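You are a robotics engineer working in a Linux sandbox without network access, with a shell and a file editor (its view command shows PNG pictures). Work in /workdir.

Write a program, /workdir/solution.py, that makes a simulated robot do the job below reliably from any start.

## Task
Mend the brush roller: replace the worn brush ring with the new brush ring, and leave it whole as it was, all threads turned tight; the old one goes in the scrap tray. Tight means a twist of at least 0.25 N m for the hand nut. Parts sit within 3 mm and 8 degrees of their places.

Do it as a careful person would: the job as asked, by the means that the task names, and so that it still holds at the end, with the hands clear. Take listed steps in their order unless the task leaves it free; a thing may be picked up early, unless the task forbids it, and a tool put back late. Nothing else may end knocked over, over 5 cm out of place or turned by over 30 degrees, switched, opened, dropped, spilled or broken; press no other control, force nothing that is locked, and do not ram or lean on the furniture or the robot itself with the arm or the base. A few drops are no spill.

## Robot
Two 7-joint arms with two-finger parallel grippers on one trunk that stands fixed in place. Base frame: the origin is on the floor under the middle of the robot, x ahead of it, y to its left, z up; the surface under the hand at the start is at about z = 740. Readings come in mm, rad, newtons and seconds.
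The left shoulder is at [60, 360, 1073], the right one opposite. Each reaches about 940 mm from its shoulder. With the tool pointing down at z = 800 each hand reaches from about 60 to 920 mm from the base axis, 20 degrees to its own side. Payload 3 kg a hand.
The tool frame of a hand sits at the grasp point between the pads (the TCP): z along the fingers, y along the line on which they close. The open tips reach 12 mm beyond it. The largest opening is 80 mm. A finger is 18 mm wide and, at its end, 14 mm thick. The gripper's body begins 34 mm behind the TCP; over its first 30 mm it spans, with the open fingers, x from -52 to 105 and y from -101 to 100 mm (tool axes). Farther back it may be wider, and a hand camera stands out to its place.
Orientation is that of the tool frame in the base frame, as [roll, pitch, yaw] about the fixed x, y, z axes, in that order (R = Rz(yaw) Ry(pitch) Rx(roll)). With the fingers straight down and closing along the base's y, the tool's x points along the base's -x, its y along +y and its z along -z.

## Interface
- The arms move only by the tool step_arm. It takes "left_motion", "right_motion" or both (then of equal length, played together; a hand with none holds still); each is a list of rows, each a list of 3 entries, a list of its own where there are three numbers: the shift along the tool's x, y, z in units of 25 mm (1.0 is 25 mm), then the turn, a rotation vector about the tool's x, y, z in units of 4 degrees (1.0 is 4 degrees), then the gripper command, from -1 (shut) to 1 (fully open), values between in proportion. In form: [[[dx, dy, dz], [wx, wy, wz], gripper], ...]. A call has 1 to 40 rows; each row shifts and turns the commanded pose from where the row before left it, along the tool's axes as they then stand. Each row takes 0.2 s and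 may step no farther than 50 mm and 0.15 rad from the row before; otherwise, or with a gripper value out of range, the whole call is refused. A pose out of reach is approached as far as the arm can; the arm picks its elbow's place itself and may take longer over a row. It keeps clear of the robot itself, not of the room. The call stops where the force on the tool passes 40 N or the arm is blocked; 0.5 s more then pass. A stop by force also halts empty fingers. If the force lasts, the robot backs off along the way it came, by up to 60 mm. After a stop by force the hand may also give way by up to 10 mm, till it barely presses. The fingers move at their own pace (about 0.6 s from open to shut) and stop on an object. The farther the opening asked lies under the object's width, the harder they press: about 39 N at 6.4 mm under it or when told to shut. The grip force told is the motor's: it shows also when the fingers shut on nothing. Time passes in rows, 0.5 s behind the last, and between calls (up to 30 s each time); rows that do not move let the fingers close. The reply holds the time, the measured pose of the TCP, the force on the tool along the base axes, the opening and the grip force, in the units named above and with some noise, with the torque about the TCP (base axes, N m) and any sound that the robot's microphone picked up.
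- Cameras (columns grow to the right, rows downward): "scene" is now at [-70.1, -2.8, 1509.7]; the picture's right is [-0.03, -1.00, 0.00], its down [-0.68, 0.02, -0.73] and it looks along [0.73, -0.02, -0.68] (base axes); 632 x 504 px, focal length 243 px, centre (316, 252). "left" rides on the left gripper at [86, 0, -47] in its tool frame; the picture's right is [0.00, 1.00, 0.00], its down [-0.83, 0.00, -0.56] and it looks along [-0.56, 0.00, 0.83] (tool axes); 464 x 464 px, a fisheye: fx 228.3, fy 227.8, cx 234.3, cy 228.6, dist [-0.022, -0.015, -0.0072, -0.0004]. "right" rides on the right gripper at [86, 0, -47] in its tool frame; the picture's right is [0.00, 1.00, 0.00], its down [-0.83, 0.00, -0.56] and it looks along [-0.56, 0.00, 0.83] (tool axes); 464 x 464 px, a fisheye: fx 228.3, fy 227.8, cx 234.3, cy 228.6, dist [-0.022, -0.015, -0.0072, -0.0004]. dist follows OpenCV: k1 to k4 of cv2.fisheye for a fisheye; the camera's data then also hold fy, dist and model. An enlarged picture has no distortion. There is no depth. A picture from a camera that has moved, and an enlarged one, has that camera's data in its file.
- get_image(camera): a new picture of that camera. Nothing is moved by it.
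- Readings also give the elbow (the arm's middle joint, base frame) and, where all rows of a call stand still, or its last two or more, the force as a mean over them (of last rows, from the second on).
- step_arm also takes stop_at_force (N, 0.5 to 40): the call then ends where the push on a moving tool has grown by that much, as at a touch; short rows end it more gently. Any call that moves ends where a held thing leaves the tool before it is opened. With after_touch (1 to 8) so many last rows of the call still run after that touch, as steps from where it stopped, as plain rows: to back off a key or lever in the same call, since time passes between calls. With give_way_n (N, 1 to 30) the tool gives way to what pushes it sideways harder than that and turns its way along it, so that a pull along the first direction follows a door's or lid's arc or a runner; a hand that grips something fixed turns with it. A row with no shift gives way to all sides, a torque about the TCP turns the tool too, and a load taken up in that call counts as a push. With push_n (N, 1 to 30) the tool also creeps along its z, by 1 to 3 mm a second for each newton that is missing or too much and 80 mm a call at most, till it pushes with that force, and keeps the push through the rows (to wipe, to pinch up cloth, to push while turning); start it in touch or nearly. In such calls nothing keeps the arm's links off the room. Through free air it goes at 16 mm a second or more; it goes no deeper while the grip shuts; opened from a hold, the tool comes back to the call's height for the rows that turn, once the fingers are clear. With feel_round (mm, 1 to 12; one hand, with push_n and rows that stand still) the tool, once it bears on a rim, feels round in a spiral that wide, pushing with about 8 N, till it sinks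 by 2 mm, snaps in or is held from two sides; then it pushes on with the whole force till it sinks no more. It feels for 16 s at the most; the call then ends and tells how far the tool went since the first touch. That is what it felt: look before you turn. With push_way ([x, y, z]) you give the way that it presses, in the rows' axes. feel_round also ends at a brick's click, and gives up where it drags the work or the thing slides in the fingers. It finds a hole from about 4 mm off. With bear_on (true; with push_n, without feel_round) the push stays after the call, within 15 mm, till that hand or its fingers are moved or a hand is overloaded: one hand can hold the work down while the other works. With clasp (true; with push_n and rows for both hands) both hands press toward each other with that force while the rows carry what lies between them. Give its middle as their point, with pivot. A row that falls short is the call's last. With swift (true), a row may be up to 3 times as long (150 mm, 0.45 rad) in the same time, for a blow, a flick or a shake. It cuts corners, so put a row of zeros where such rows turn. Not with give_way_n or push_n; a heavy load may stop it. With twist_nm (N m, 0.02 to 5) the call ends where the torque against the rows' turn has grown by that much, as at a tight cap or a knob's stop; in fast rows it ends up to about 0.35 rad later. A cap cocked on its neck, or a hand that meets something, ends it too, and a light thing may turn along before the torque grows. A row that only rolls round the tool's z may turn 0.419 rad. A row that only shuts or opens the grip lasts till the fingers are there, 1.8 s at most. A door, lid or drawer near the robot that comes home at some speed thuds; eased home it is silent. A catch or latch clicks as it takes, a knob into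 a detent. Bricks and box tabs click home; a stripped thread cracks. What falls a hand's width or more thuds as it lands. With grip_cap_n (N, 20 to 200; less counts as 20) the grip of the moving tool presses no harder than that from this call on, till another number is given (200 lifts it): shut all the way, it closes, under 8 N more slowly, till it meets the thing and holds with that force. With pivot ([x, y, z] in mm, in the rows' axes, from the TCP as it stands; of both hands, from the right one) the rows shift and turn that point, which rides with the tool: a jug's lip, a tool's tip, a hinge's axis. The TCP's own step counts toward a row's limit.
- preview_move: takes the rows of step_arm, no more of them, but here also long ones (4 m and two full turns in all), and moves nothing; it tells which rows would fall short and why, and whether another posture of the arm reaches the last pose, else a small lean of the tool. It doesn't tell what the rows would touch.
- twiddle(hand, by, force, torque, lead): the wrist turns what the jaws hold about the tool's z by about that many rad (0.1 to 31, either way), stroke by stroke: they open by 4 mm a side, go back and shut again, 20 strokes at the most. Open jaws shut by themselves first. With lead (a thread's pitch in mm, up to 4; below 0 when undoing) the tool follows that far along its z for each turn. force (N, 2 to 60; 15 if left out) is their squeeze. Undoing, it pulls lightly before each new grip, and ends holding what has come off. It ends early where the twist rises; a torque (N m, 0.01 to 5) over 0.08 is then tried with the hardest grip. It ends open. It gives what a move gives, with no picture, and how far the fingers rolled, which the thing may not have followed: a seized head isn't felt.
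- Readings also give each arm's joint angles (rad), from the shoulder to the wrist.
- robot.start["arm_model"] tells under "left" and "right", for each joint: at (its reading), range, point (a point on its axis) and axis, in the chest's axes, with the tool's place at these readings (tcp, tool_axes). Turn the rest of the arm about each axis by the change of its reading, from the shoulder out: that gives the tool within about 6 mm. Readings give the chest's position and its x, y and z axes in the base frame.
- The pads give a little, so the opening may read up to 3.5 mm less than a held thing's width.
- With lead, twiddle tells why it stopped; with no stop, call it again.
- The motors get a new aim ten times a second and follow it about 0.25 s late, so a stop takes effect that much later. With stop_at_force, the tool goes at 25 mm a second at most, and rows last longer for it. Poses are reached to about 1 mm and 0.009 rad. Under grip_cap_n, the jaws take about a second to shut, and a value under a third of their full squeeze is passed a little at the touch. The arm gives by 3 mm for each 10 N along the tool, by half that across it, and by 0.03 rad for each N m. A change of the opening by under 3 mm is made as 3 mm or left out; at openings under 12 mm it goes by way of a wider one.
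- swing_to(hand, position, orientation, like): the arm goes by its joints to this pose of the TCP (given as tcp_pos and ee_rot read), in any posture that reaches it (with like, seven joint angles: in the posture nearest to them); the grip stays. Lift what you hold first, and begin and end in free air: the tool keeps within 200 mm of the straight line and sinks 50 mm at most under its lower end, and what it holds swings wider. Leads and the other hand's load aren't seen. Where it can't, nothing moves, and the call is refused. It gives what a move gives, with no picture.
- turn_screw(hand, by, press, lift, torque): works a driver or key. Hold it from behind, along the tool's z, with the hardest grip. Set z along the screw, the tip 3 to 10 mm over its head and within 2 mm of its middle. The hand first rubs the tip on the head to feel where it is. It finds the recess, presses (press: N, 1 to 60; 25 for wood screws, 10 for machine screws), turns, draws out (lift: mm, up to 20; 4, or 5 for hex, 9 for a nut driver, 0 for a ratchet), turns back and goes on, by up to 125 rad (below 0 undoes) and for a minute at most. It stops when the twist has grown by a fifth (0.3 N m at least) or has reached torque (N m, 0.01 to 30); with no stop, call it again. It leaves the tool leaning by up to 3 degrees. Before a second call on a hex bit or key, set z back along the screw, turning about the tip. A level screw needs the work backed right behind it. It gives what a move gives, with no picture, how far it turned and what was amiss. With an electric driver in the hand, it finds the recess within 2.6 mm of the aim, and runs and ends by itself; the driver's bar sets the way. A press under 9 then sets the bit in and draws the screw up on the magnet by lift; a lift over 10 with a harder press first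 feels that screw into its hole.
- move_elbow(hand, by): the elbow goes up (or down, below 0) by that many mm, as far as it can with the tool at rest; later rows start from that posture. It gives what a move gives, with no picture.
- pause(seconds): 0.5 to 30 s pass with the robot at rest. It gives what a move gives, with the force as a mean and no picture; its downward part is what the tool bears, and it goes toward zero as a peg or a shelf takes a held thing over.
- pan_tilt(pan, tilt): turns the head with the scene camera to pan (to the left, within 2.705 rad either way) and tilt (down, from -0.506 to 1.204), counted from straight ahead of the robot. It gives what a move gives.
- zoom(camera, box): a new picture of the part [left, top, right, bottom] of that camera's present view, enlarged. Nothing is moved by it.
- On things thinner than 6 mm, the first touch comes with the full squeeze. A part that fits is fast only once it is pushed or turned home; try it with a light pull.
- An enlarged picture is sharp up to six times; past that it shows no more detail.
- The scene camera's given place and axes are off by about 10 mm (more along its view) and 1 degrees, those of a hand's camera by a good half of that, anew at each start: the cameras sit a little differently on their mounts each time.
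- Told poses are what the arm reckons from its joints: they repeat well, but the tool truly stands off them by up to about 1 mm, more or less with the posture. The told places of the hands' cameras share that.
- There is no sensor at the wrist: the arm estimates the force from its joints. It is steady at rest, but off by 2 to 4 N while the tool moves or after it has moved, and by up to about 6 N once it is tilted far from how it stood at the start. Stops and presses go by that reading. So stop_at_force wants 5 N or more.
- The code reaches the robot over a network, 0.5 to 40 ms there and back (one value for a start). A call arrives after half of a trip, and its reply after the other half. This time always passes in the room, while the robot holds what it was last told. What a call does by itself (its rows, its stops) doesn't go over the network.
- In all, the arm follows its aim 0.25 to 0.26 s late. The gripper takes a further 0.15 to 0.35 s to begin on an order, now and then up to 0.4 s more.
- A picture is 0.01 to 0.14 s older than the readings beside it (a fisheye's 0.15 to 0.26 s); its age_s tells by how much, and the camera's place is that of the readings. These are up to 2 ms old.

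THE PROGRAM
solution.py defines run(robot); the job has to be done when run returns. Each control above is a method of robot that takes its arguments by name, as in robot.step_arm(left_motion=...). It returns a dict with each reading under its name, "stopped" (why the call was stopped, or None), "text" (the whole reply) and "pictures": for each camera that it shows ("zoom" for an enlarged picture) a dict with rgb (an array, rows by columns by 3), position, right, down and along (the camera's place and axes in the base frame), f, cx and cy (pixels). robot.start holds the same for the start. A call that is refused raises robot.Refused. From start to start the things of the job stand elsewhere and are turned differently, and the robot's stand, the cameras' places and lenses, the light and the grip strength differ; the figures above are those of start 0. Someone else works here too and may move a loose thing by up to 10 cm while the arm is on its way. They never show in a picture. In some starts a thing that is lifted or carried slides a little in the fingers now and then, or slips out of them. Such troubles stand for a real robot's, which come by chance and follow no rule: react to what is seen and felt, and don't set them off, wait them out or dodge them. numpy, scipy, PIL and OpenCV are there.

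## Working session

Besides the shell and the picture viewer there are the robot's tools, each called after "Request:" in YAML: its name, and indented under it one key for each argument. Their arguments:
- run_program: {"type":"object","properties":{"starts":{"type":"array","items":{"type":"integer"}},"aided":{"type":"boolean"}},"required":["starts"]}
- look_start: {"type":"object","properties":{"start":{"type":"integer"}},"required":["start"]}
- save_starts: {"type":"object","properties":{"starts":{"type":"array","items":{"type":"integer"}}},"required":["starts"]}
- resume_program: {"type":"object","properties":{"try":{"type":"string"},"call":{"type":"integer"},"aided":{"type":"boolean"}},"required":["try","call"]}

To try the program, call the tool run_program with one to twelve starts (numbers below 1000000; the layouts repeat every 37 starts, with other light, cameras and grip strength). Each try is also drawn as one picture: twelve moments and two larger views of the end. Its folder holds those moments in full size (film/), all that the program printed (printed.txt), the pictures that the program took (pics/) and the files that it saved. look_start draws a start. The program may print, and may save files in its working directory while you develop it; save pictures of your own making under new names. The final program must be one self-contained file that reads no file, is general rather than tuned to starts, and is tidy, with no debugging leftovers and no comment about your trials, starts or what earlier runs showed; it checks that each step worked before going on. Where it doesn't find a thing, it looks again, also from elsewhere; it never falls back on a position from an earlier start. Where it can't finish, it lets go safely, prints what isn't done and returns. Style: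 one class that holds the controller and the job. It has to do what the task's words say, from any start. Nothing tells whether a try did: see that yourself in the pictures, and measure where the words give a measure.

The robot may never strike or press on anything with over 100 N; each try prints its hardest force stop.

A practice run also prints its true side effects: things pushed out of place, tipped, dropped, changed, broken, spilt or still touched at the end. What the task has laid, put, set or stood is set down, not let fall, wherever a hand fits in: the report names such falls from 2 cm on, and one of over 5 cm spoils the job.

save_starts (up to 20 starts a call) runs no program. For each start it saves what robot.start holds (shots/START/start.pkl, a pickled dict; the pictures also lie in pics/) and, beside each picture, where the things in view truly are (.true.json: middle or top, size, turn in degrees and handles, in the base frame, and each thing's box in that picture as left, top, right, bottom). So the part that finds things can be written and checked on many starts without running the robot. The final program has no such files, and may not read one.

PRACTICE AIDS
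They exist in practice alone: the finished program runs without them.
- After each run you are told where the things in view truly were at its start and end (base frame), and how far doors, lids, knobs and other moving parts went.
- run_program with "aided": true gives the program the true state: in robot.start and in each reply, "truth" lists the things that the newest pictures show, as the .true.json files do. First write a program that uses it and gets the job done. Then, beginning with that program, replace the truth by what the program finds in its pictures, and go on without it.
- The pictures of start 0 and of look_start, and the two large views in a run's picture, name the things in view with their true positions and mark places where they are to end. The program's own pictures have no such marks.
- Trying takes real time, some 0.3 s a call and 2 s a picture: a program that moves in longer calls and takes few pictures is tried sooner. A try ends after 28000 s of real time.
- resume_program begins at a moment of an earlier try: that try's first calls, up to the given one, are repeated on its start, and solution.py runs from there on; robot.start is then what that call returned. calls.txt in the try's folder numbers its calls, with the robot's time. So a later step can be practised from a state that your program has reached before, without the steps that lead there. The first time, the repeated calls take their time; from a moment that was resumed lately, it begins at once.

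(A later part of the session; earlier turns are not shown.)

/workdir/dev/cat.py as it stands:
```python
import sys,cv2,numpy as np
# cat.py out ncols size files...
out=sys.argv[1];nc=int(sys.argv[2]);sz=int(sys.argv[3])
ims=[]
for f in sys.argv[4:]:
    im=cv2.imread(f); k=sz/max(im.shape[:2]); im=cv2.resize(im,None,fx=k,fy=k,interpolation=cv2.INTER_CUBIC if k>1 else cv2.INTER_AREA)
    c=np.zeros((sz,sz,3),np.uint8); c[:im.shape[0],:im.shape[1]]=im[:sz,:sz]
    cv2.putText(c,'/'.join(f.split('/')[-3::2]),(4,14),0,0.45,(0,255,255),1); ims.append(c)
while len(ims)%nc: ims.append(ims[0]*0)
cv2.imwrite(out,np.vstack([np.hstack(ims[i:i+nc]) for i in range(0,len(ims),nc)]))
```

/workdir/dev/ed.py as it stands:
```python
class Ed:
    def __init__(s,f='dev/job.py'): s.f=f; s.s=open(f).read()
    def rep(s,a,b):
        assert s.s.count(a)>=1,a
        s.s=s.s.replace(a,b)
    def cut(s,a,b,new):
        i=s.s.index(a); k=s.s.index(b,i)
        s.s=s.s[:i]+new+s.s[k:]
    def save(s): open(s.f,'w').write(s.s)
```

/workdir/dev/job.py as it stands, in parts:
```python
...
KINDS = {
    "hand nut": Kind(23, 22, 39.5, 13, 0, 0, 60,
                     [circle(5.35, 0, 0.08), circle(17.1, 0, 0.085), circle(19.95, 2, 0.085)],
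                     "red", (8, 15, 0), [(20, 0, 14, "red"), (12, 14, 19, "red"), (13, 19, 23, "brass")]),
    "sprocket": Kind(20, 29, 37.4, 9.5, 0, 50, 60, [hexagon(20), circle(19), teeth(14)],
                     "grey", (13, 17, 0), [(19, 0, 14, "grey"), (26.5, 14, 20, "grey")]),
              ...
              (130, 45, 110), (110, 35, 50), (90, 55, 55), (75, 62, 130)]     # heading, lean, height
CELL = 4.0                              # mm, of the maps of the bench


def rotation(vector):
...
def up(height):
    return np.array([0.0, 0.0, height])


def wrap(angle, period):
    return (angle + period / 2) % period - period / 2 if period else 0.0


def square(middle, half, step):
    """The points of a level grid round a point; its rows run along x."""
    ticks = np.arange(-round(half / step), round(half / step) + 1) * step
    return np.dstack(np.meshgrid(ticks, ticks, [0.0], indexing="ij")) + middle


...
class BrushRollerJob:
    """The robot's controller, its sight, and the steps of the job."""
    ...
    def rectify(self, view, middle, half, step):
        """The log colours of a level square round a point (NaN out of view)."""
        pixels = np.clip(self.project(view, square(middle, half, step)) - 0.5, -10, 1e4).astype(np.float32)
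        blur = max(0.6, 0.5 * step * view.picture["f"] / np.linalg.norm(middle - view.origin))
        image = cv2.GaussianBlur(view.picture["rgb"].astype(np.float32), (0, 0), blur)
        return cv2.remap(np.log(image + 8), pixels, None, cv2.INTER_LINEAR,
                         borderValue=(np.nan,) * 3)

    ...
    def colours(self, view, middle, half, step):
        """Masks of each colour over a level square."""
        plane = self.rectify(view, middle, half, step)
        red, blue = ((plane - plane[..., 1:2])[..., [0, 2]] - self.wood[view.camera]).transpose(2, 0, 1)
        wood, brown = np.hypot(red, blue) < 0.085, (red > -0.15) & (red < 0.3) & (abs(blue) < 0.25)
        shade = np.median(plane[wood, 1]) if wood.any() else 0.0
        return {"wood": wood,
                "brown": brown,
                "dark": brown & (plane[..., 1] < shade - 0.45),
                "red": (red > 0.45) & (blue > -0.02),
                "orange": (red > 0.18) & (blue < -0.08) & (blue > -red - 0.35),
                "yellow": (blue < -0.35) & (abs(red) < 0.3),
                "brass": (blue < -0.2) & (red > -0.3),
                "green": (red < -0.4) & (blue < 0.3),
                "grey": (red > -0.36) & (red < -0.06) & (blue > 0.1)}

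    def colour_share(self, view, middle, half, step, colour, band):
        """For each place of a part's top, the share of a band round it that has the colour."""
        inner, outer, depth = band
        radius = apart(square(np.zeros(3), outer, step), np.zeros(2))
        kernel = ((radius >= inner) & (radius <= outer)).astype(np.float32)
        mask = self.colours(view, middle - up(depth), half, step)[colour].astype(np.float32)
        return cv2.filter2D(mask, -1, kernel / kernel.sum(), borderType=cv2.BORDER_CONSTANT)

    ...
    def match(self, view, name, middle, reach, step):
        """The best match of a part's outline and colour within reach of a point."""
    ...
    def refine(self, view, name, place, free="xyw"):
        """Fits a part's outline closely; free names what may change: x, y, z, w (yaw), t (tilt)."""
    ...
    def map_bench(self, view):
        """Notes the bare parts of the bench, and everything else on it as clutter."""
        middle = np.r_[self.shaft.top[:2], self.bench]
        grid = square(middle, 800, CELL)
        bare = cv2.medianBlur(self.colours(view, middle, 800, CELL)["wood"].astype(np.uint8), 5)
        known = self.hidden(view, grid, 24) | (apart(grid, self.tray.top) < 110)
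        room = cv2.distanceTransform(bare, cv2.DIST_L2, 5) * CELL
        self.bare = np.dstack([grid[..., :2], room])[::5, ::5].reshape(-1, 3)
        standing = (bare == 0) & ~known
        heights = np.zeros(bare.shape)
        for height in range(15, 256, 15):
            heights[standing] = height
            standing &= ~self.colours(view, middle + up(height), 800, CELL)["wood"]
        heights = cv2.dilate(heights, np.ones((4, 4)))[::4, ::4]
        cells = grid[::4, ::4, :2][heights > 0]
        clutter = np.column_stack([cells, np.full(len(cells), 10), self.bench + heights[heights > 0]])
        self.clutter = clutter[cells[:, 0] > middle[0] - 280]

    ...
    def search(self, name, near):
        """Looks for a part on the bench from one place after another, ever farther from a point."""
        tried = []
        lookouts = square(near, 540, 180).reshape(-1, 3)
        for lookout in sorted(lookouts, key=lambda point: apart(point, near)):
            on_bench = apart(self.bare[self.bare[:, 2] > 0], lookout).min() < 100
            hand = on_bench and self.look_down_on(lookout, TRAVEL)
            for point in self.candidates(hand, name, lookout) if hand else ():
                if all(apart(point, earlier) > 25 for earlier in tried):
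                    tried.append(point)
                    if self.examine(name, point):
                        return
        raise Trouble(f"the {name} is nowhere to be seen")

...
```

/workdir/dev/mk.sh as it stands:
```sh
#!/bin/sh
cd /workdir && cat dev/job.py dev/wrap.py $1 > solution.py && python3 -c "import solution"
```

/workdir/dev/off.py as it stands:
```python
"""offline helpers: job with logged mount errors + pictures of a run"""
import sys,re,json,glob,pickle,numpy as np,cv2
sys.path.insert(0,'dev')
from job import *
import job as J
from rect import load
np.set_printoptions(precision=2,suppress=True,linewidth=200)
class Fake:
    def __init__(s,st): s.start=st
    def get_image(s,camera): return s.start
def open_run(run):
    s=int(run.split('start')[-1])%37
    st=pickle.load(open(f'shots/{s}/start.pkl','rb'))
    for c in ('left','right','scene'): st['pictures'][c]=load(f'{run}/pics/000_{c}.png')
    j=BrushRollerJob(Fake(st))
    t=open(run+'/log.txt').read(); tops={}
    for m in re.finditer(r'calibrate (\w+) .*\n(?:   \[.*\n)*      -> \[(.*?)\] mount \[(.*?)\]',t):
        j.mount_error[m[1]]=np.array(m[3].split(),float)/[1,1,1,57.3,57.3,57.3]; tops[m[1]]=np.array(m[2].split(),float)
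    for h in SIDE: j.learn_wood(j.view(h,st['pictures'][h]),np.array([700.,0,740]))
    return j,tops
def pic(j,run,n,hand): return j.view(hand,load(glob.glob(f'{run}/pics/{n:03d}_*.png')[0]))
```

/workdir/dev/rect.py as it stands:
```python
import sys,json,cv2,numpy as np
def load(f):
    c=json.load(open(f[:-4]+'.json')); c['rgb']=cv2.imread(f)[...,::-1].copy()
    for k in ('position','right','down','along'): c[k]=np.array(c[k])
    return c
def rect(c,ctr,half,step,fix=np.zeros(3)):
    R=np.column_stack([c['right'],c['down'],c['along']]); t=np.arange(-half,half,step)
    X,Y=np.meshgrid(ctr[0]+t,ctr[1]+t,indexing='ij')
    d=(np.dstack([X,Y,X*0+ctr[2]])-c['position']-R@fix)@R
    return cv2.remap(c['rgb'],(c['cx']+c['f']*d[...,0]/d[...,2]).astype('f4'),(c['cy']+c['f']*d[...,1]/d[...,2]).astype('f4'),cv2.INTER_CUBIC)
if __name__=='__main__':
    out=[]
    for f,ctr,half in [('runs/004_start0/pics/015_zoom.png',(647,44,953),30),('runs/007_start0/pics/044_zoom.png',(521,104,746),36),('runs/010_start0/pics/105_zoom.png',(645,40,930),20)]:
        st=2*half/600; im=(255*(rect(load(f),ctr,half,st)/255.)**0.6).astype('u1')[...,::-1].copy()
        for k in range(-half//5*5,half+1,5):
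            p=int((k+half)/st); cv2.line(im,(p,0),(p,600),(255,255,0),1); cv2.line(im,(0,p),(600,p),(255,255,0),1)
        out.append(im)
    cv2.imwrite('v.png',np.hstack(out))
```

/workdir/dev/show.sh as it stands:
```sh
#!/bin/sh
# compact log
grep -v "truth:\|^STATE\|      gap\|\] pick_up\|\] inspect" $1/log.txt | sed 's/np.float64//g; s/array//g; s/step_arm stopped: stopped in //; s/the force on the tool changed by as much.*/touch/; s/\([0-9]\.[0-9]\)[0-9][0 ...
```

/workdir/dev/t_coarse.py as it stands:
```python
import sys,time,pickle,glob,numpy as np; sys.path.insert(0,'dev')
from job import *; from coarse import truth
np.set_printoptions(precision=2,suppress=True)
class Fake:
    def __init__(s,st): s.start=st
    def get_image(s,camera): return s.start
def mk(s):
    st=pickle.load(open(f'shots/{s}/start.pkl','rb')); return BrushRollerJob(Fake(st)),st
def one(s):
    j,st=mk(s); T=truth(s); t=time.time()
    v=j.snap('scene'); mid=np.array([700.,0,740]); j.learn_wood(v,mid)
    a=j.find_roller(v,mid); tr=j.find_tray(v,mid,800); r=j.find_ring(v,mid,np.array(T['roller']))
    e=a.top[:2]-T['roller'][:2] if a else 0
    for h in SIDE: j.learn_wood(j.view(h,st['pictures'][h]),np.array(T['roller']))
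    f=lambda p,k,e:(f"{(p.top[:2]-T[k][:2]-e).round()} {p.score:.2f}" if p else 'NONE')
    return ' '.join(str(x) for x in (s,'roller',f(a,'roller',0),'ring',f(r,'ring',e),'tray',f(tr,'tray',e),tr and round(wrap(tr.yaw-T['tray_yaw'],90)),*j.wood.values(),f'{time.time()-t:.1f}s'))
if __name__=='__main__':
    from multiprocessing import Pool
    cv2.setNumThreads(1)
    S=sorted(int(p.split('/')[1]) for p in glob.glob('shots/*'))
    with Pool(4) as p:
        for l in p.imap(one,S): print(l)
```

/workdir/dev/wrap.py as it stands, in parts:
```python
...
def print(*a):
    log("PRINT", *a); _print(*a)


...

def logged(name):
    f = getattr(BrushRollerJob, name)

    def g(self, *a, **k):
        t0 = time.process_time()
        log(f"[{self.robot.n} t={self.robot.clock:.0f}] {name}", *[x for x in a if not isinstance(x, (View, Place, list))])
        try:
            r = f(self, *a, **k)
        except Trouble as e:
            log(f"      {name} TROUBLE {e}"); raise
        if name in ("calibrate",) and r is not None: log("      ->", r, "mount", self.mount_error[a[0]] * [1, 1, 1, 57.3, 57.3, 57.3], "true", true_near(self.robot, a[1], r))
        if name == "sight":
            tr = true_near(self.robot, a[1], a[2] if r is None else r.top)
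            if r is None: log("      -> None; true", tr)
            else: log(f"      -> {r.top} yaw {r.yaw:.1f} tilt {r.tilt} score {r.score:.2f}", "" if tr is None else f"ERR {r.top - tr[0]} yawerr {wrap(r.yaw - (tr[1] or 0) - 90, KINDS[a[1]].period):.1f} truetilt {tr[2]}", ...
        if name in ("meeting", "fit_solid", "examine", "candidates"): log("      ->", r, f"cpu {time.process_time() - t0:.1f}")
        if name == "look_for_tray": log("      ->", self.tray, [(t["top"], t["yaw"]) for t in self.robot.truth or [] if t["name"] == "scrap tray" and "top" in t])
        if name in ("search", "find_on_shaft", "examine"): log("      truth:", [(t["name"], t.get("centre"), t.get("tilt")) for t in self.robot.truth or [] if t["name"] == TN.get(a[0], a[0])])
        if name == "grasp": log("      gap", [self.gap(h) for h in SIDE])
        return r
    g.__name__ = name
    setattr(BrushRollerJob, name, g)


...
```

View /workdir/v.png

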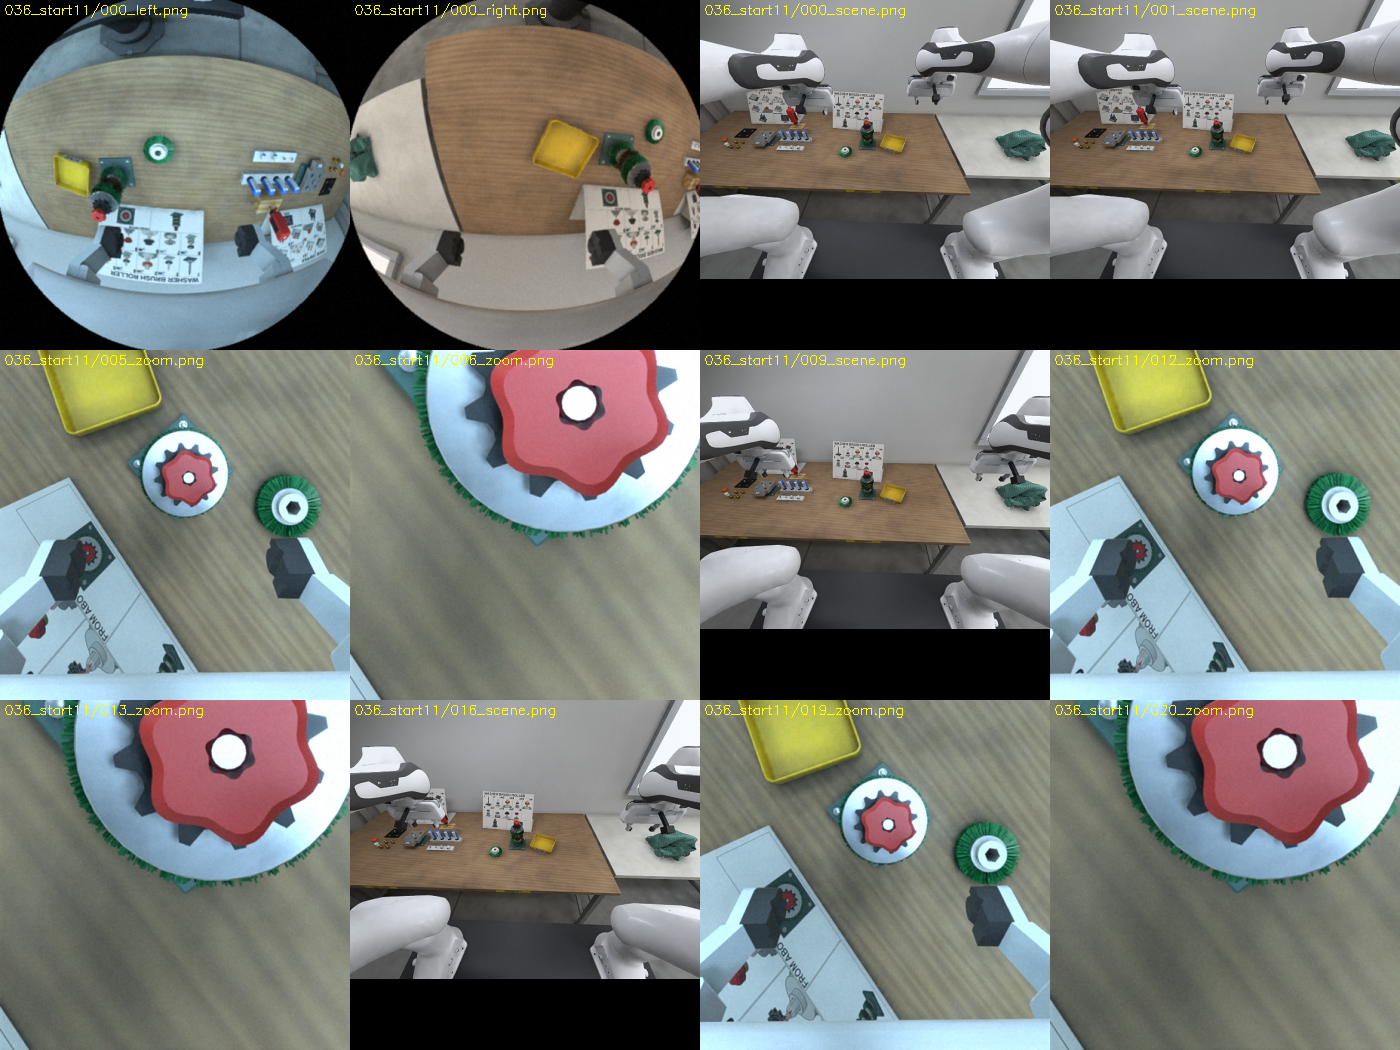

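```bash
cd /workdir && python3 - <<'E'
import sys; sys.path.insert(0,'dev')
from ed import Ed
e=Ed()
e.rep('''        middle = np.r_[self.shaft.top[:2], self.bench]
        grid = square(middle, 800, CELL)
        bare = cv2.medianBlur(self.colours(view, middle, 800, CELL)["wood"].astype(np.uint8), 5)
''','''        middle = np.r_[self.shaft.top[0], 0, self.bench]
        grid = square(middle, REACH, CELL)
        bare = cv2.medianBlur(self.colours(view, middle, REACH, CELL)["wood"].astype(np.uint8), 5)
''')
e.rep('''standing &= ~self.colours(view, middle + up(height), 800, CELL)["wood"]''','''standing &= ~self.colours(view, middle + up(height), REACH, CELL)["wood"]''')
e.rep('''CELL = 4.0                              # mm, of the maps of the bench
''','''CELL = 4.0                              # mm, of the maps of the bench
REACH = 1200.0                          # to either side
''')
e.rep("lookouts = square(near, 540, 180).reshape(-1, 3)","lookouts = square(near, 2 * REACH, 180).reshape(-1, 3)")
e.save()
E
grep -n -B12 -A14 "has shifted" runs/036_start34/log.txt | cut -c1-220 | head -60; sh dev/show.sh runs/036_start24 | grep -n -A12 SLIP | head -40; grep STATE runs/036_start24/log.txt
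```

```text
209-      truth: [('sprocket', [797.0, 90.0, 920.0], 0)]
210-STATE 310 put_on ('hand nut',)
211-[310 t=799] put_on hand nut
212-[310 t=799] inspect hand nut left -195.45062244644714 0
213-[312 t=808] sight left hand nut [618.   90.6 762.7]
214-      -> [617.7  90.5 762.7] yaw -15.1 tilt [0. 0.] score 0.89 ERR [-0.3 -0.5  0.2] yawerr -0.1 truetilt 0 cpu 0.1
215-[313 t=808] grasp hand nut left -195.3580633708212 0
216-      gap [40.3, 63.3]
217-[318 t=816] screw_on
218-[318 t=816] line_up hand nut
219-[320 t=821] sight left hand nut [ 796.6   88.7 1008.2] 10 xyzwt
220-      -> None; true (array([ 797. ,   89. , 1008.5]), -90.0, 0)
221:      line_up TROUBLE the hand nut has shifted in the fingers
222:      screw_on TROUBLE the hand nut has shifted in the fingers
223:      put_on TROUBLE the hand nut has shifted in the fingers
224:PRINT trying again: the hand nut has shifted in the fingers
225-[321 t=821] park left
226-[321 t=821] set_down [617.4  89.6 762.7] left -180.0 0.0
227-   [325 t=831] step_arm stopped: stopped in row 9 (left hand): the force on the tool changed by as much as was asked; the commanded pose now lies on the row's line, as far along as the tool got
228-[327 t=834] inspect hand nut left -180.0 0.0
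229-[329 t=836] sight left hand nut [617.4  89.6 762.7]
230-      -> [618.8  90.1 762.7] yaw 0.0 tilt [0. 0.] score 0.87 ERR [-0.2 -0.9  0.2] yawerr 0.0 truetilt 0 cpu 0.1
231-[330 t=836] put_on hand nut
232-[330 t=836] inspect hand nut left -180.24757921835368 0
233-[331 t=837] sight left hand nut [618.8  90.1 762.7]
234-      -> [618.6  90.4 762.7] yaw 0.0 tilt [0. 0.] score 0.89 ERR [-0.4 -0.6  0.2] yawerr 0.0 truetilt 0 cpu 0.1
235-[332 t=837] grasp hand nut left -180.26964681476352 0
236-      gap [40.3, 63.3]
237-[336 t=844] screw_on
238-[336 t=844] line_up hand nut
17: SLIP at [696.7, 90.5, 1006.0] [400.0, -450.2, 1144.7] 0.0 80.0
18- [36 t=253] row 2 (left hand): the held thing left the tool; the commanded pose is now the measured one
19- [36] heard: thud
20- set_down TROUBLE the hand nut slipped out of the fingers
21- park TROUBLE the hand nut slipped out of the fingers
22- take_off TROUBLE the hand nut slipped out of the fingers
23-PRINT trying again: the hand nut slipped out of the fingers
24-[38 t=256] find_on_shaft hand nut
25-[39 t=261] sight left hand nut [697.1 89.7 952.8] 6 xyzw
26- -> None; true (([ 539. , 1026. , 772.5]), 88.0, 90)
27-[40 t=261] sight left hand nut [697.1 89.7 961.8] 6 xyzwt
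28- -> None; true (([ 539. , 1026. , 772.5]), 88.0, 90)
29-[41 t=261] sight left hand nut [697.1 89.7 970.8] 6 xyzwt
STATE 25 take_off ('hand nut',)
```

```bash
cd /workdir && ls runs/036_start34/pics | grep -E "^3(1[0-9]|2[0-9]|3[0-9])" | grep png; cat > /tmp/t.py <<'E'
import sys; sys.path.insert(0,'dev')
from off import *
run='runs/036_start34'
j,_=open_run(run)
v=pic(j,run,321,'left')
top=np.array([796.6,88.7,1008.2])
r=j.match(v,'hand nut',top,10,0.6); print(r)
print(j.refine(v,'hand nut',r,'xyzwt'))
m=j.colours(v,top,40,0.15)
pl=j.rectify(v,top,40,0.15)
t=(pl-pl[...,1:2])[...,[0,2]]-j.wood['left']
print(t[266+70,266],t[266,266+70],t[266-70,266],np.exp(pl[266+70,266]))
cv2.imwrite('v.png',np.hstack([np.nan_to_num(np.exp(pl)-8)[...,::-1].clip(0,255).astype('u1'),np.dstack([m['red']*255]*3).astype('u1')]))
E
python3 /tmp/t.py
```

```text
312_zoom.png
320_zoom.png
324_zoom.png
332_zoom.pngTraceback (most recent call last):
  File "/tmp/t.py", line 5, in <module>
    v=pic(j,run,321,'left')
  File "/workdir/dev/off.py", line 21, in pic
    def pic(j,run,n,hand): return j.view(hand,load(glob.glob(f'{run}/pics/{n:03d}_*.png')[0]))
                                                   ~~~~~~~~~~~~~~~~~~~~~~~~~~~~~~~~~~~~~~^^^
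IndexError: list index out of range
```

View /workdir/v.png

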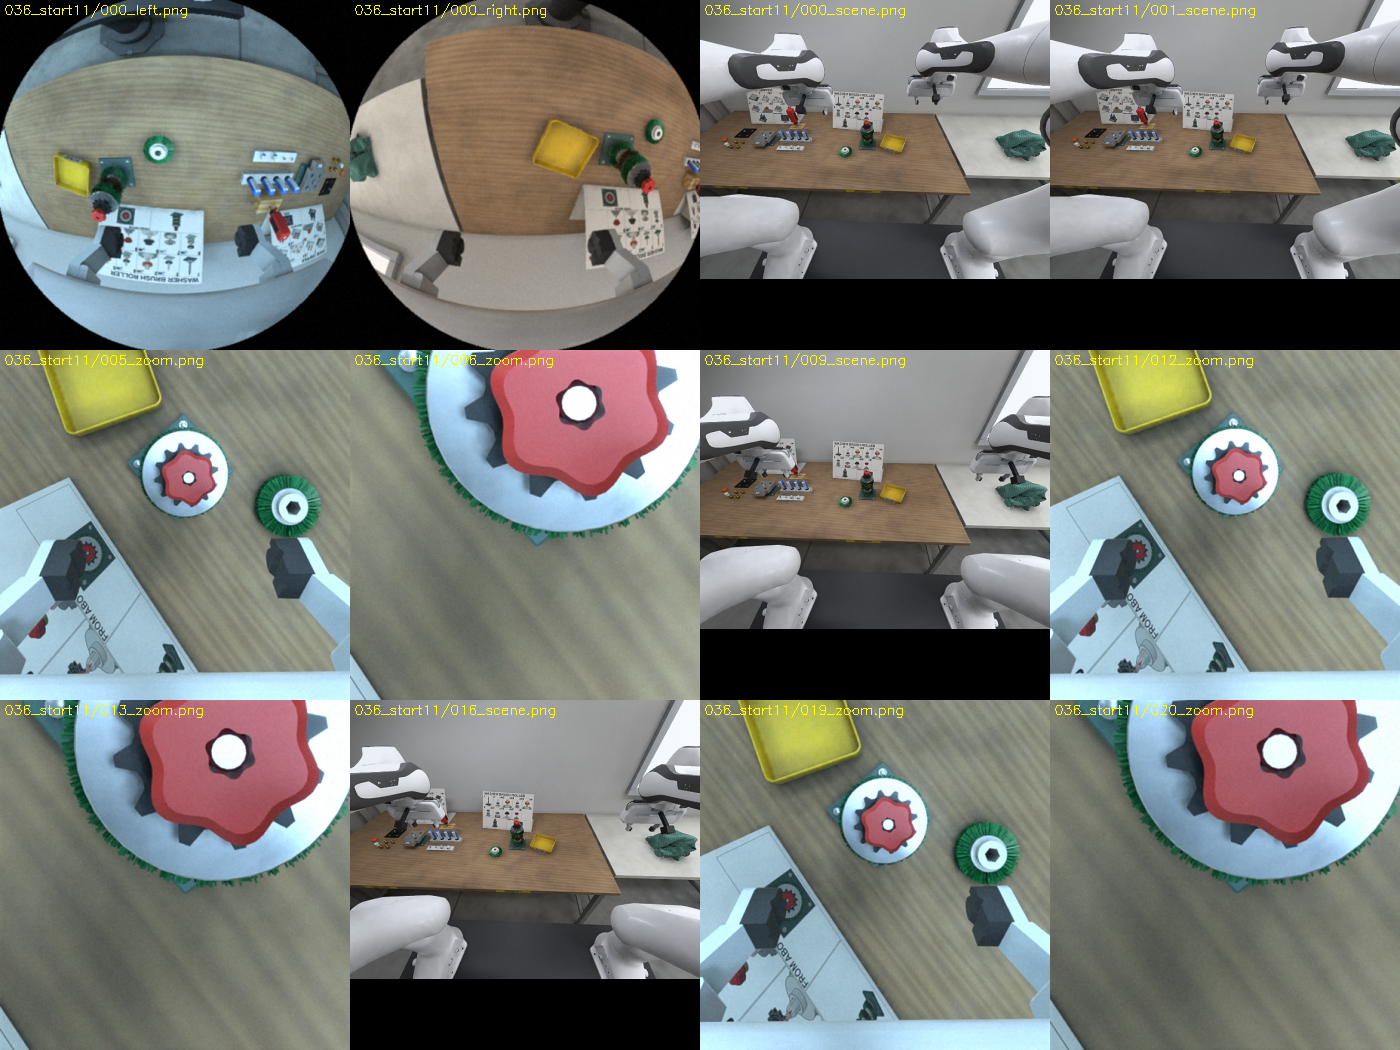

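```bash
cd /workdir && ls runs/036_start34/pics | grep png | tr '\n' ' '; echo; sed -n 310,325p runs/036_start34/calls.txt | cut -c1-150; python3 dev/cat.py v.png 4 350 runs/036_start34/pics/{312,320,324,332}_zoom.png
```

```text
000_left.png 000_right.png 000_scene.png 001_scene.png 006_zoom.png 007_zoom.png 011_zoom.png 014_zoom.png 017_zoom.png 019_zoom.png 021_zoom.png 024_zoom.png 025_zoom.png 047_zoom.png 050_zoom.png 068_zoom.png 071_zoom.png 089_zoom.png 092_zoom.png 111_zoom.png 114_zoom.png 132_zoom.png 135_zoom.png 152_zoom.png 156_zoom.png 161_zoom.png 164_zoom.png 168_zoom.png 172_zoom.png 175_zoom.png 179_zoom.png 182_zoom.png 186_zoom.png 189_zoom.png 192_zoom.png 196_zoom.png 205_right.png 216_zoom.png 219_right.png 220_zoom.png 224_zoom.png 239_zoom.png 244_zoom.png 251_zoom.png 260_zoom.png 263_zoom.png 271_zoom.png 280_zoom.png 283_zoom.png 292_zoom.png 301_zoom.png 304_zoom.png 312_zoom.png 320_zoom.png 324_zoom.png 332_zoom.png 340_zoom.png 343_zoom.png 352_zoom.png 361_zoom.png 363_zoom.png 370_zoom.png 381_zoom.png 385_right.png 386_zoom.png 
310 799.1 s zoom
311 805.2 s step_arm
312 807.5 s step_arm
313 807.5 s zoom
314 808.8 s step_arm
315 809.8 s step_arm
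316 810.7 s step_arm
317 813.8 s step_arm
318 815.8 s step_arm
319 818.8 s step_arm
320 821.1 s step_arm
321 821.1 s zoom
322 823.6 s step_arm
323 826.2 s step_arm
324 828.5 s step_arm
325 830.9 s step_arm
```

View /workdir/v.png

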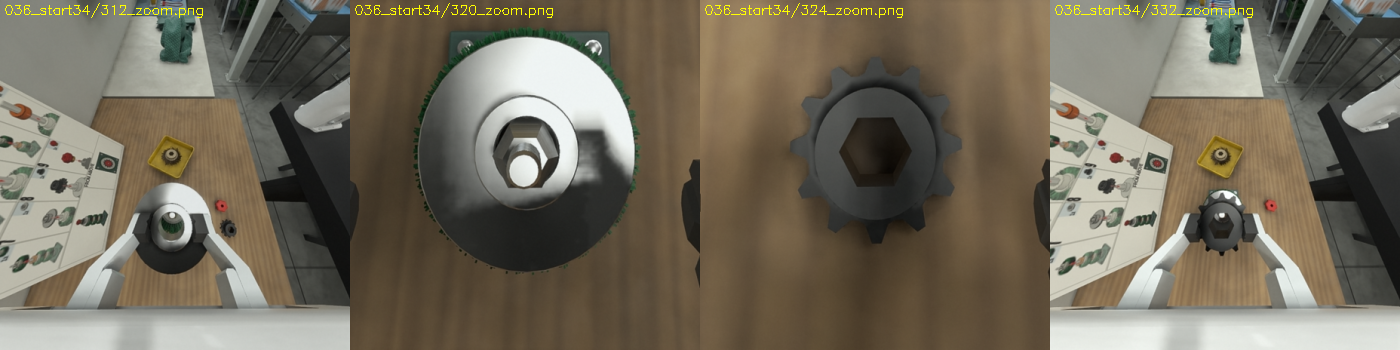

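```bash
cd /workdir && sed -i "s/321,'left'/352,'left'/" /tmp/t.py && python3 /tmp/t.py && cp v.png /tmp/a.png && python3 dev/cat.py v.png 3 460 runs/036_start34/pics/{352,370}_zoom.png /tmp/a.png
```

```text
Place(top=array([ 790.6,   87.5, 1008.2]), yaw=np.float64(54.0), tilt=array([0., 0.]), score=0.23633188009262085)
Place(top=array([ 788.52,   87.37, 1009.11]), yaw=np.float64(-5.540992779789519), tilt=array([-2.29,  1.78]), score=np.float64(0.2264041428062996))
[0.43 0.19] [0.34 0.19] [0.54 0.18] [50.27 27.8  25.54]
```

View /workdir/v.png

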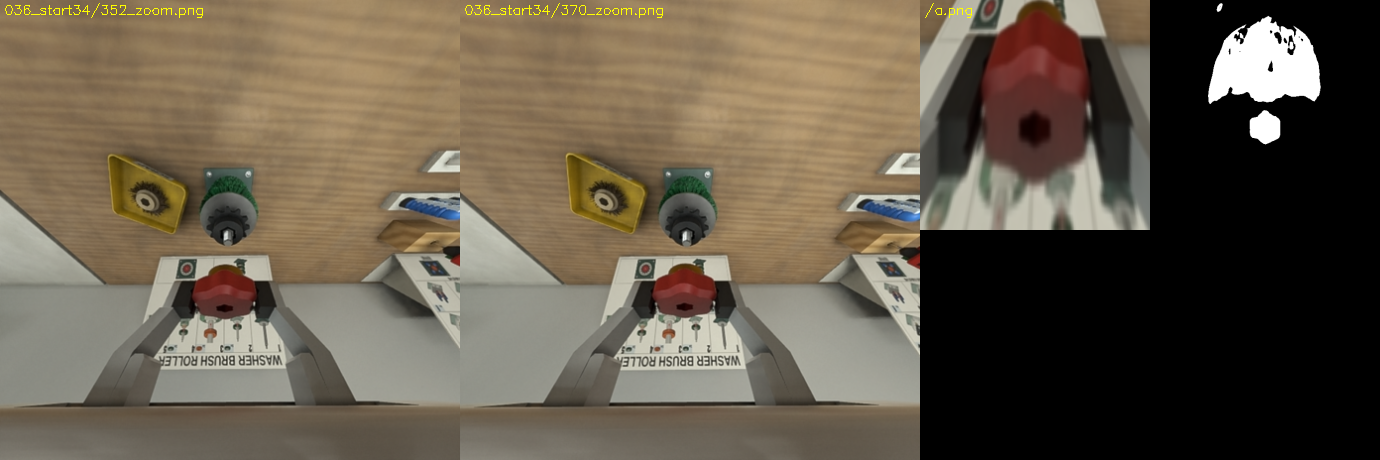

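```bash
cd /workdir && python3 - <<'E'
import sys; sys.path.insert(0,'dev')
from ed import Ed
e=Ed()
e.rep('''"red": (red > 0.45) & (blue > -0.02),''','''"red": (red > 0.15) & (blue > -0.02) & (red + blue > 0.35),''')
e.save()
e=Ed('dev/wrap.py')
e.rep('''f"cpu {time.process_time() - t0:.1f}")
        if name in ("meeting"''','''f"cpu {time.process_time() - t0:.1f}", share(self, a[1], r))
        if name in ("meeting"''')
e.rep('''def logged(name):''','''_VIEW = [None]
_close_up = BrushRollerJob.close_up


def close_up(self, *a):
    _VIEW[0] = _close_up(self, *a)
    return _VIEW[0]


BrushRollerJob.close_up = close_up


def share(self, name, r):
    k = KINDS[name]
    if not k.colour: return ""
    s = self.colour_share(_VIEW[0], r.top, 60, 1.0, k.colour, k.band)
    return f"share {s[60, 60]:.2f}"


def logged(name):''')
e.save()
E
python3 /tmp/t.py; python3 dev/t_coarse.py | awk '{print}' | sed 's/tray.*//' | python3 -c "
import sys,re
for l in sys.stdin:
    m=re.match(r'(\d+) roller \[(.*?)\] (\S+) ring \[(.*?)\] (\S+)',l)
    if not m or max(abs(float(x)) for x in m[2].split())>42 or float(m[3])<0.7: print(l.strip())
"; sh dev/mk.sh
```

```text
Place(top=array([ 801.4,   88.7, 1008.2]), yaw=np.float64(0.0), tilt=array([0., 0.]), score=0.5016544659932455)
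Place(top=array([ 797.54,   88.87, 1009.65]), yaw=np.float64(-0.022235421318889337), tilt=array([0.56, 0.26]), score=np.float64(0.4730831824659078))
[0.43 0.19] [0.34 0.19] [0.54 0.18] [50.27 27.8  25.54]
1009 roller [ 49. -36.] 1.00 ring [-3.  2.] 0.82
```

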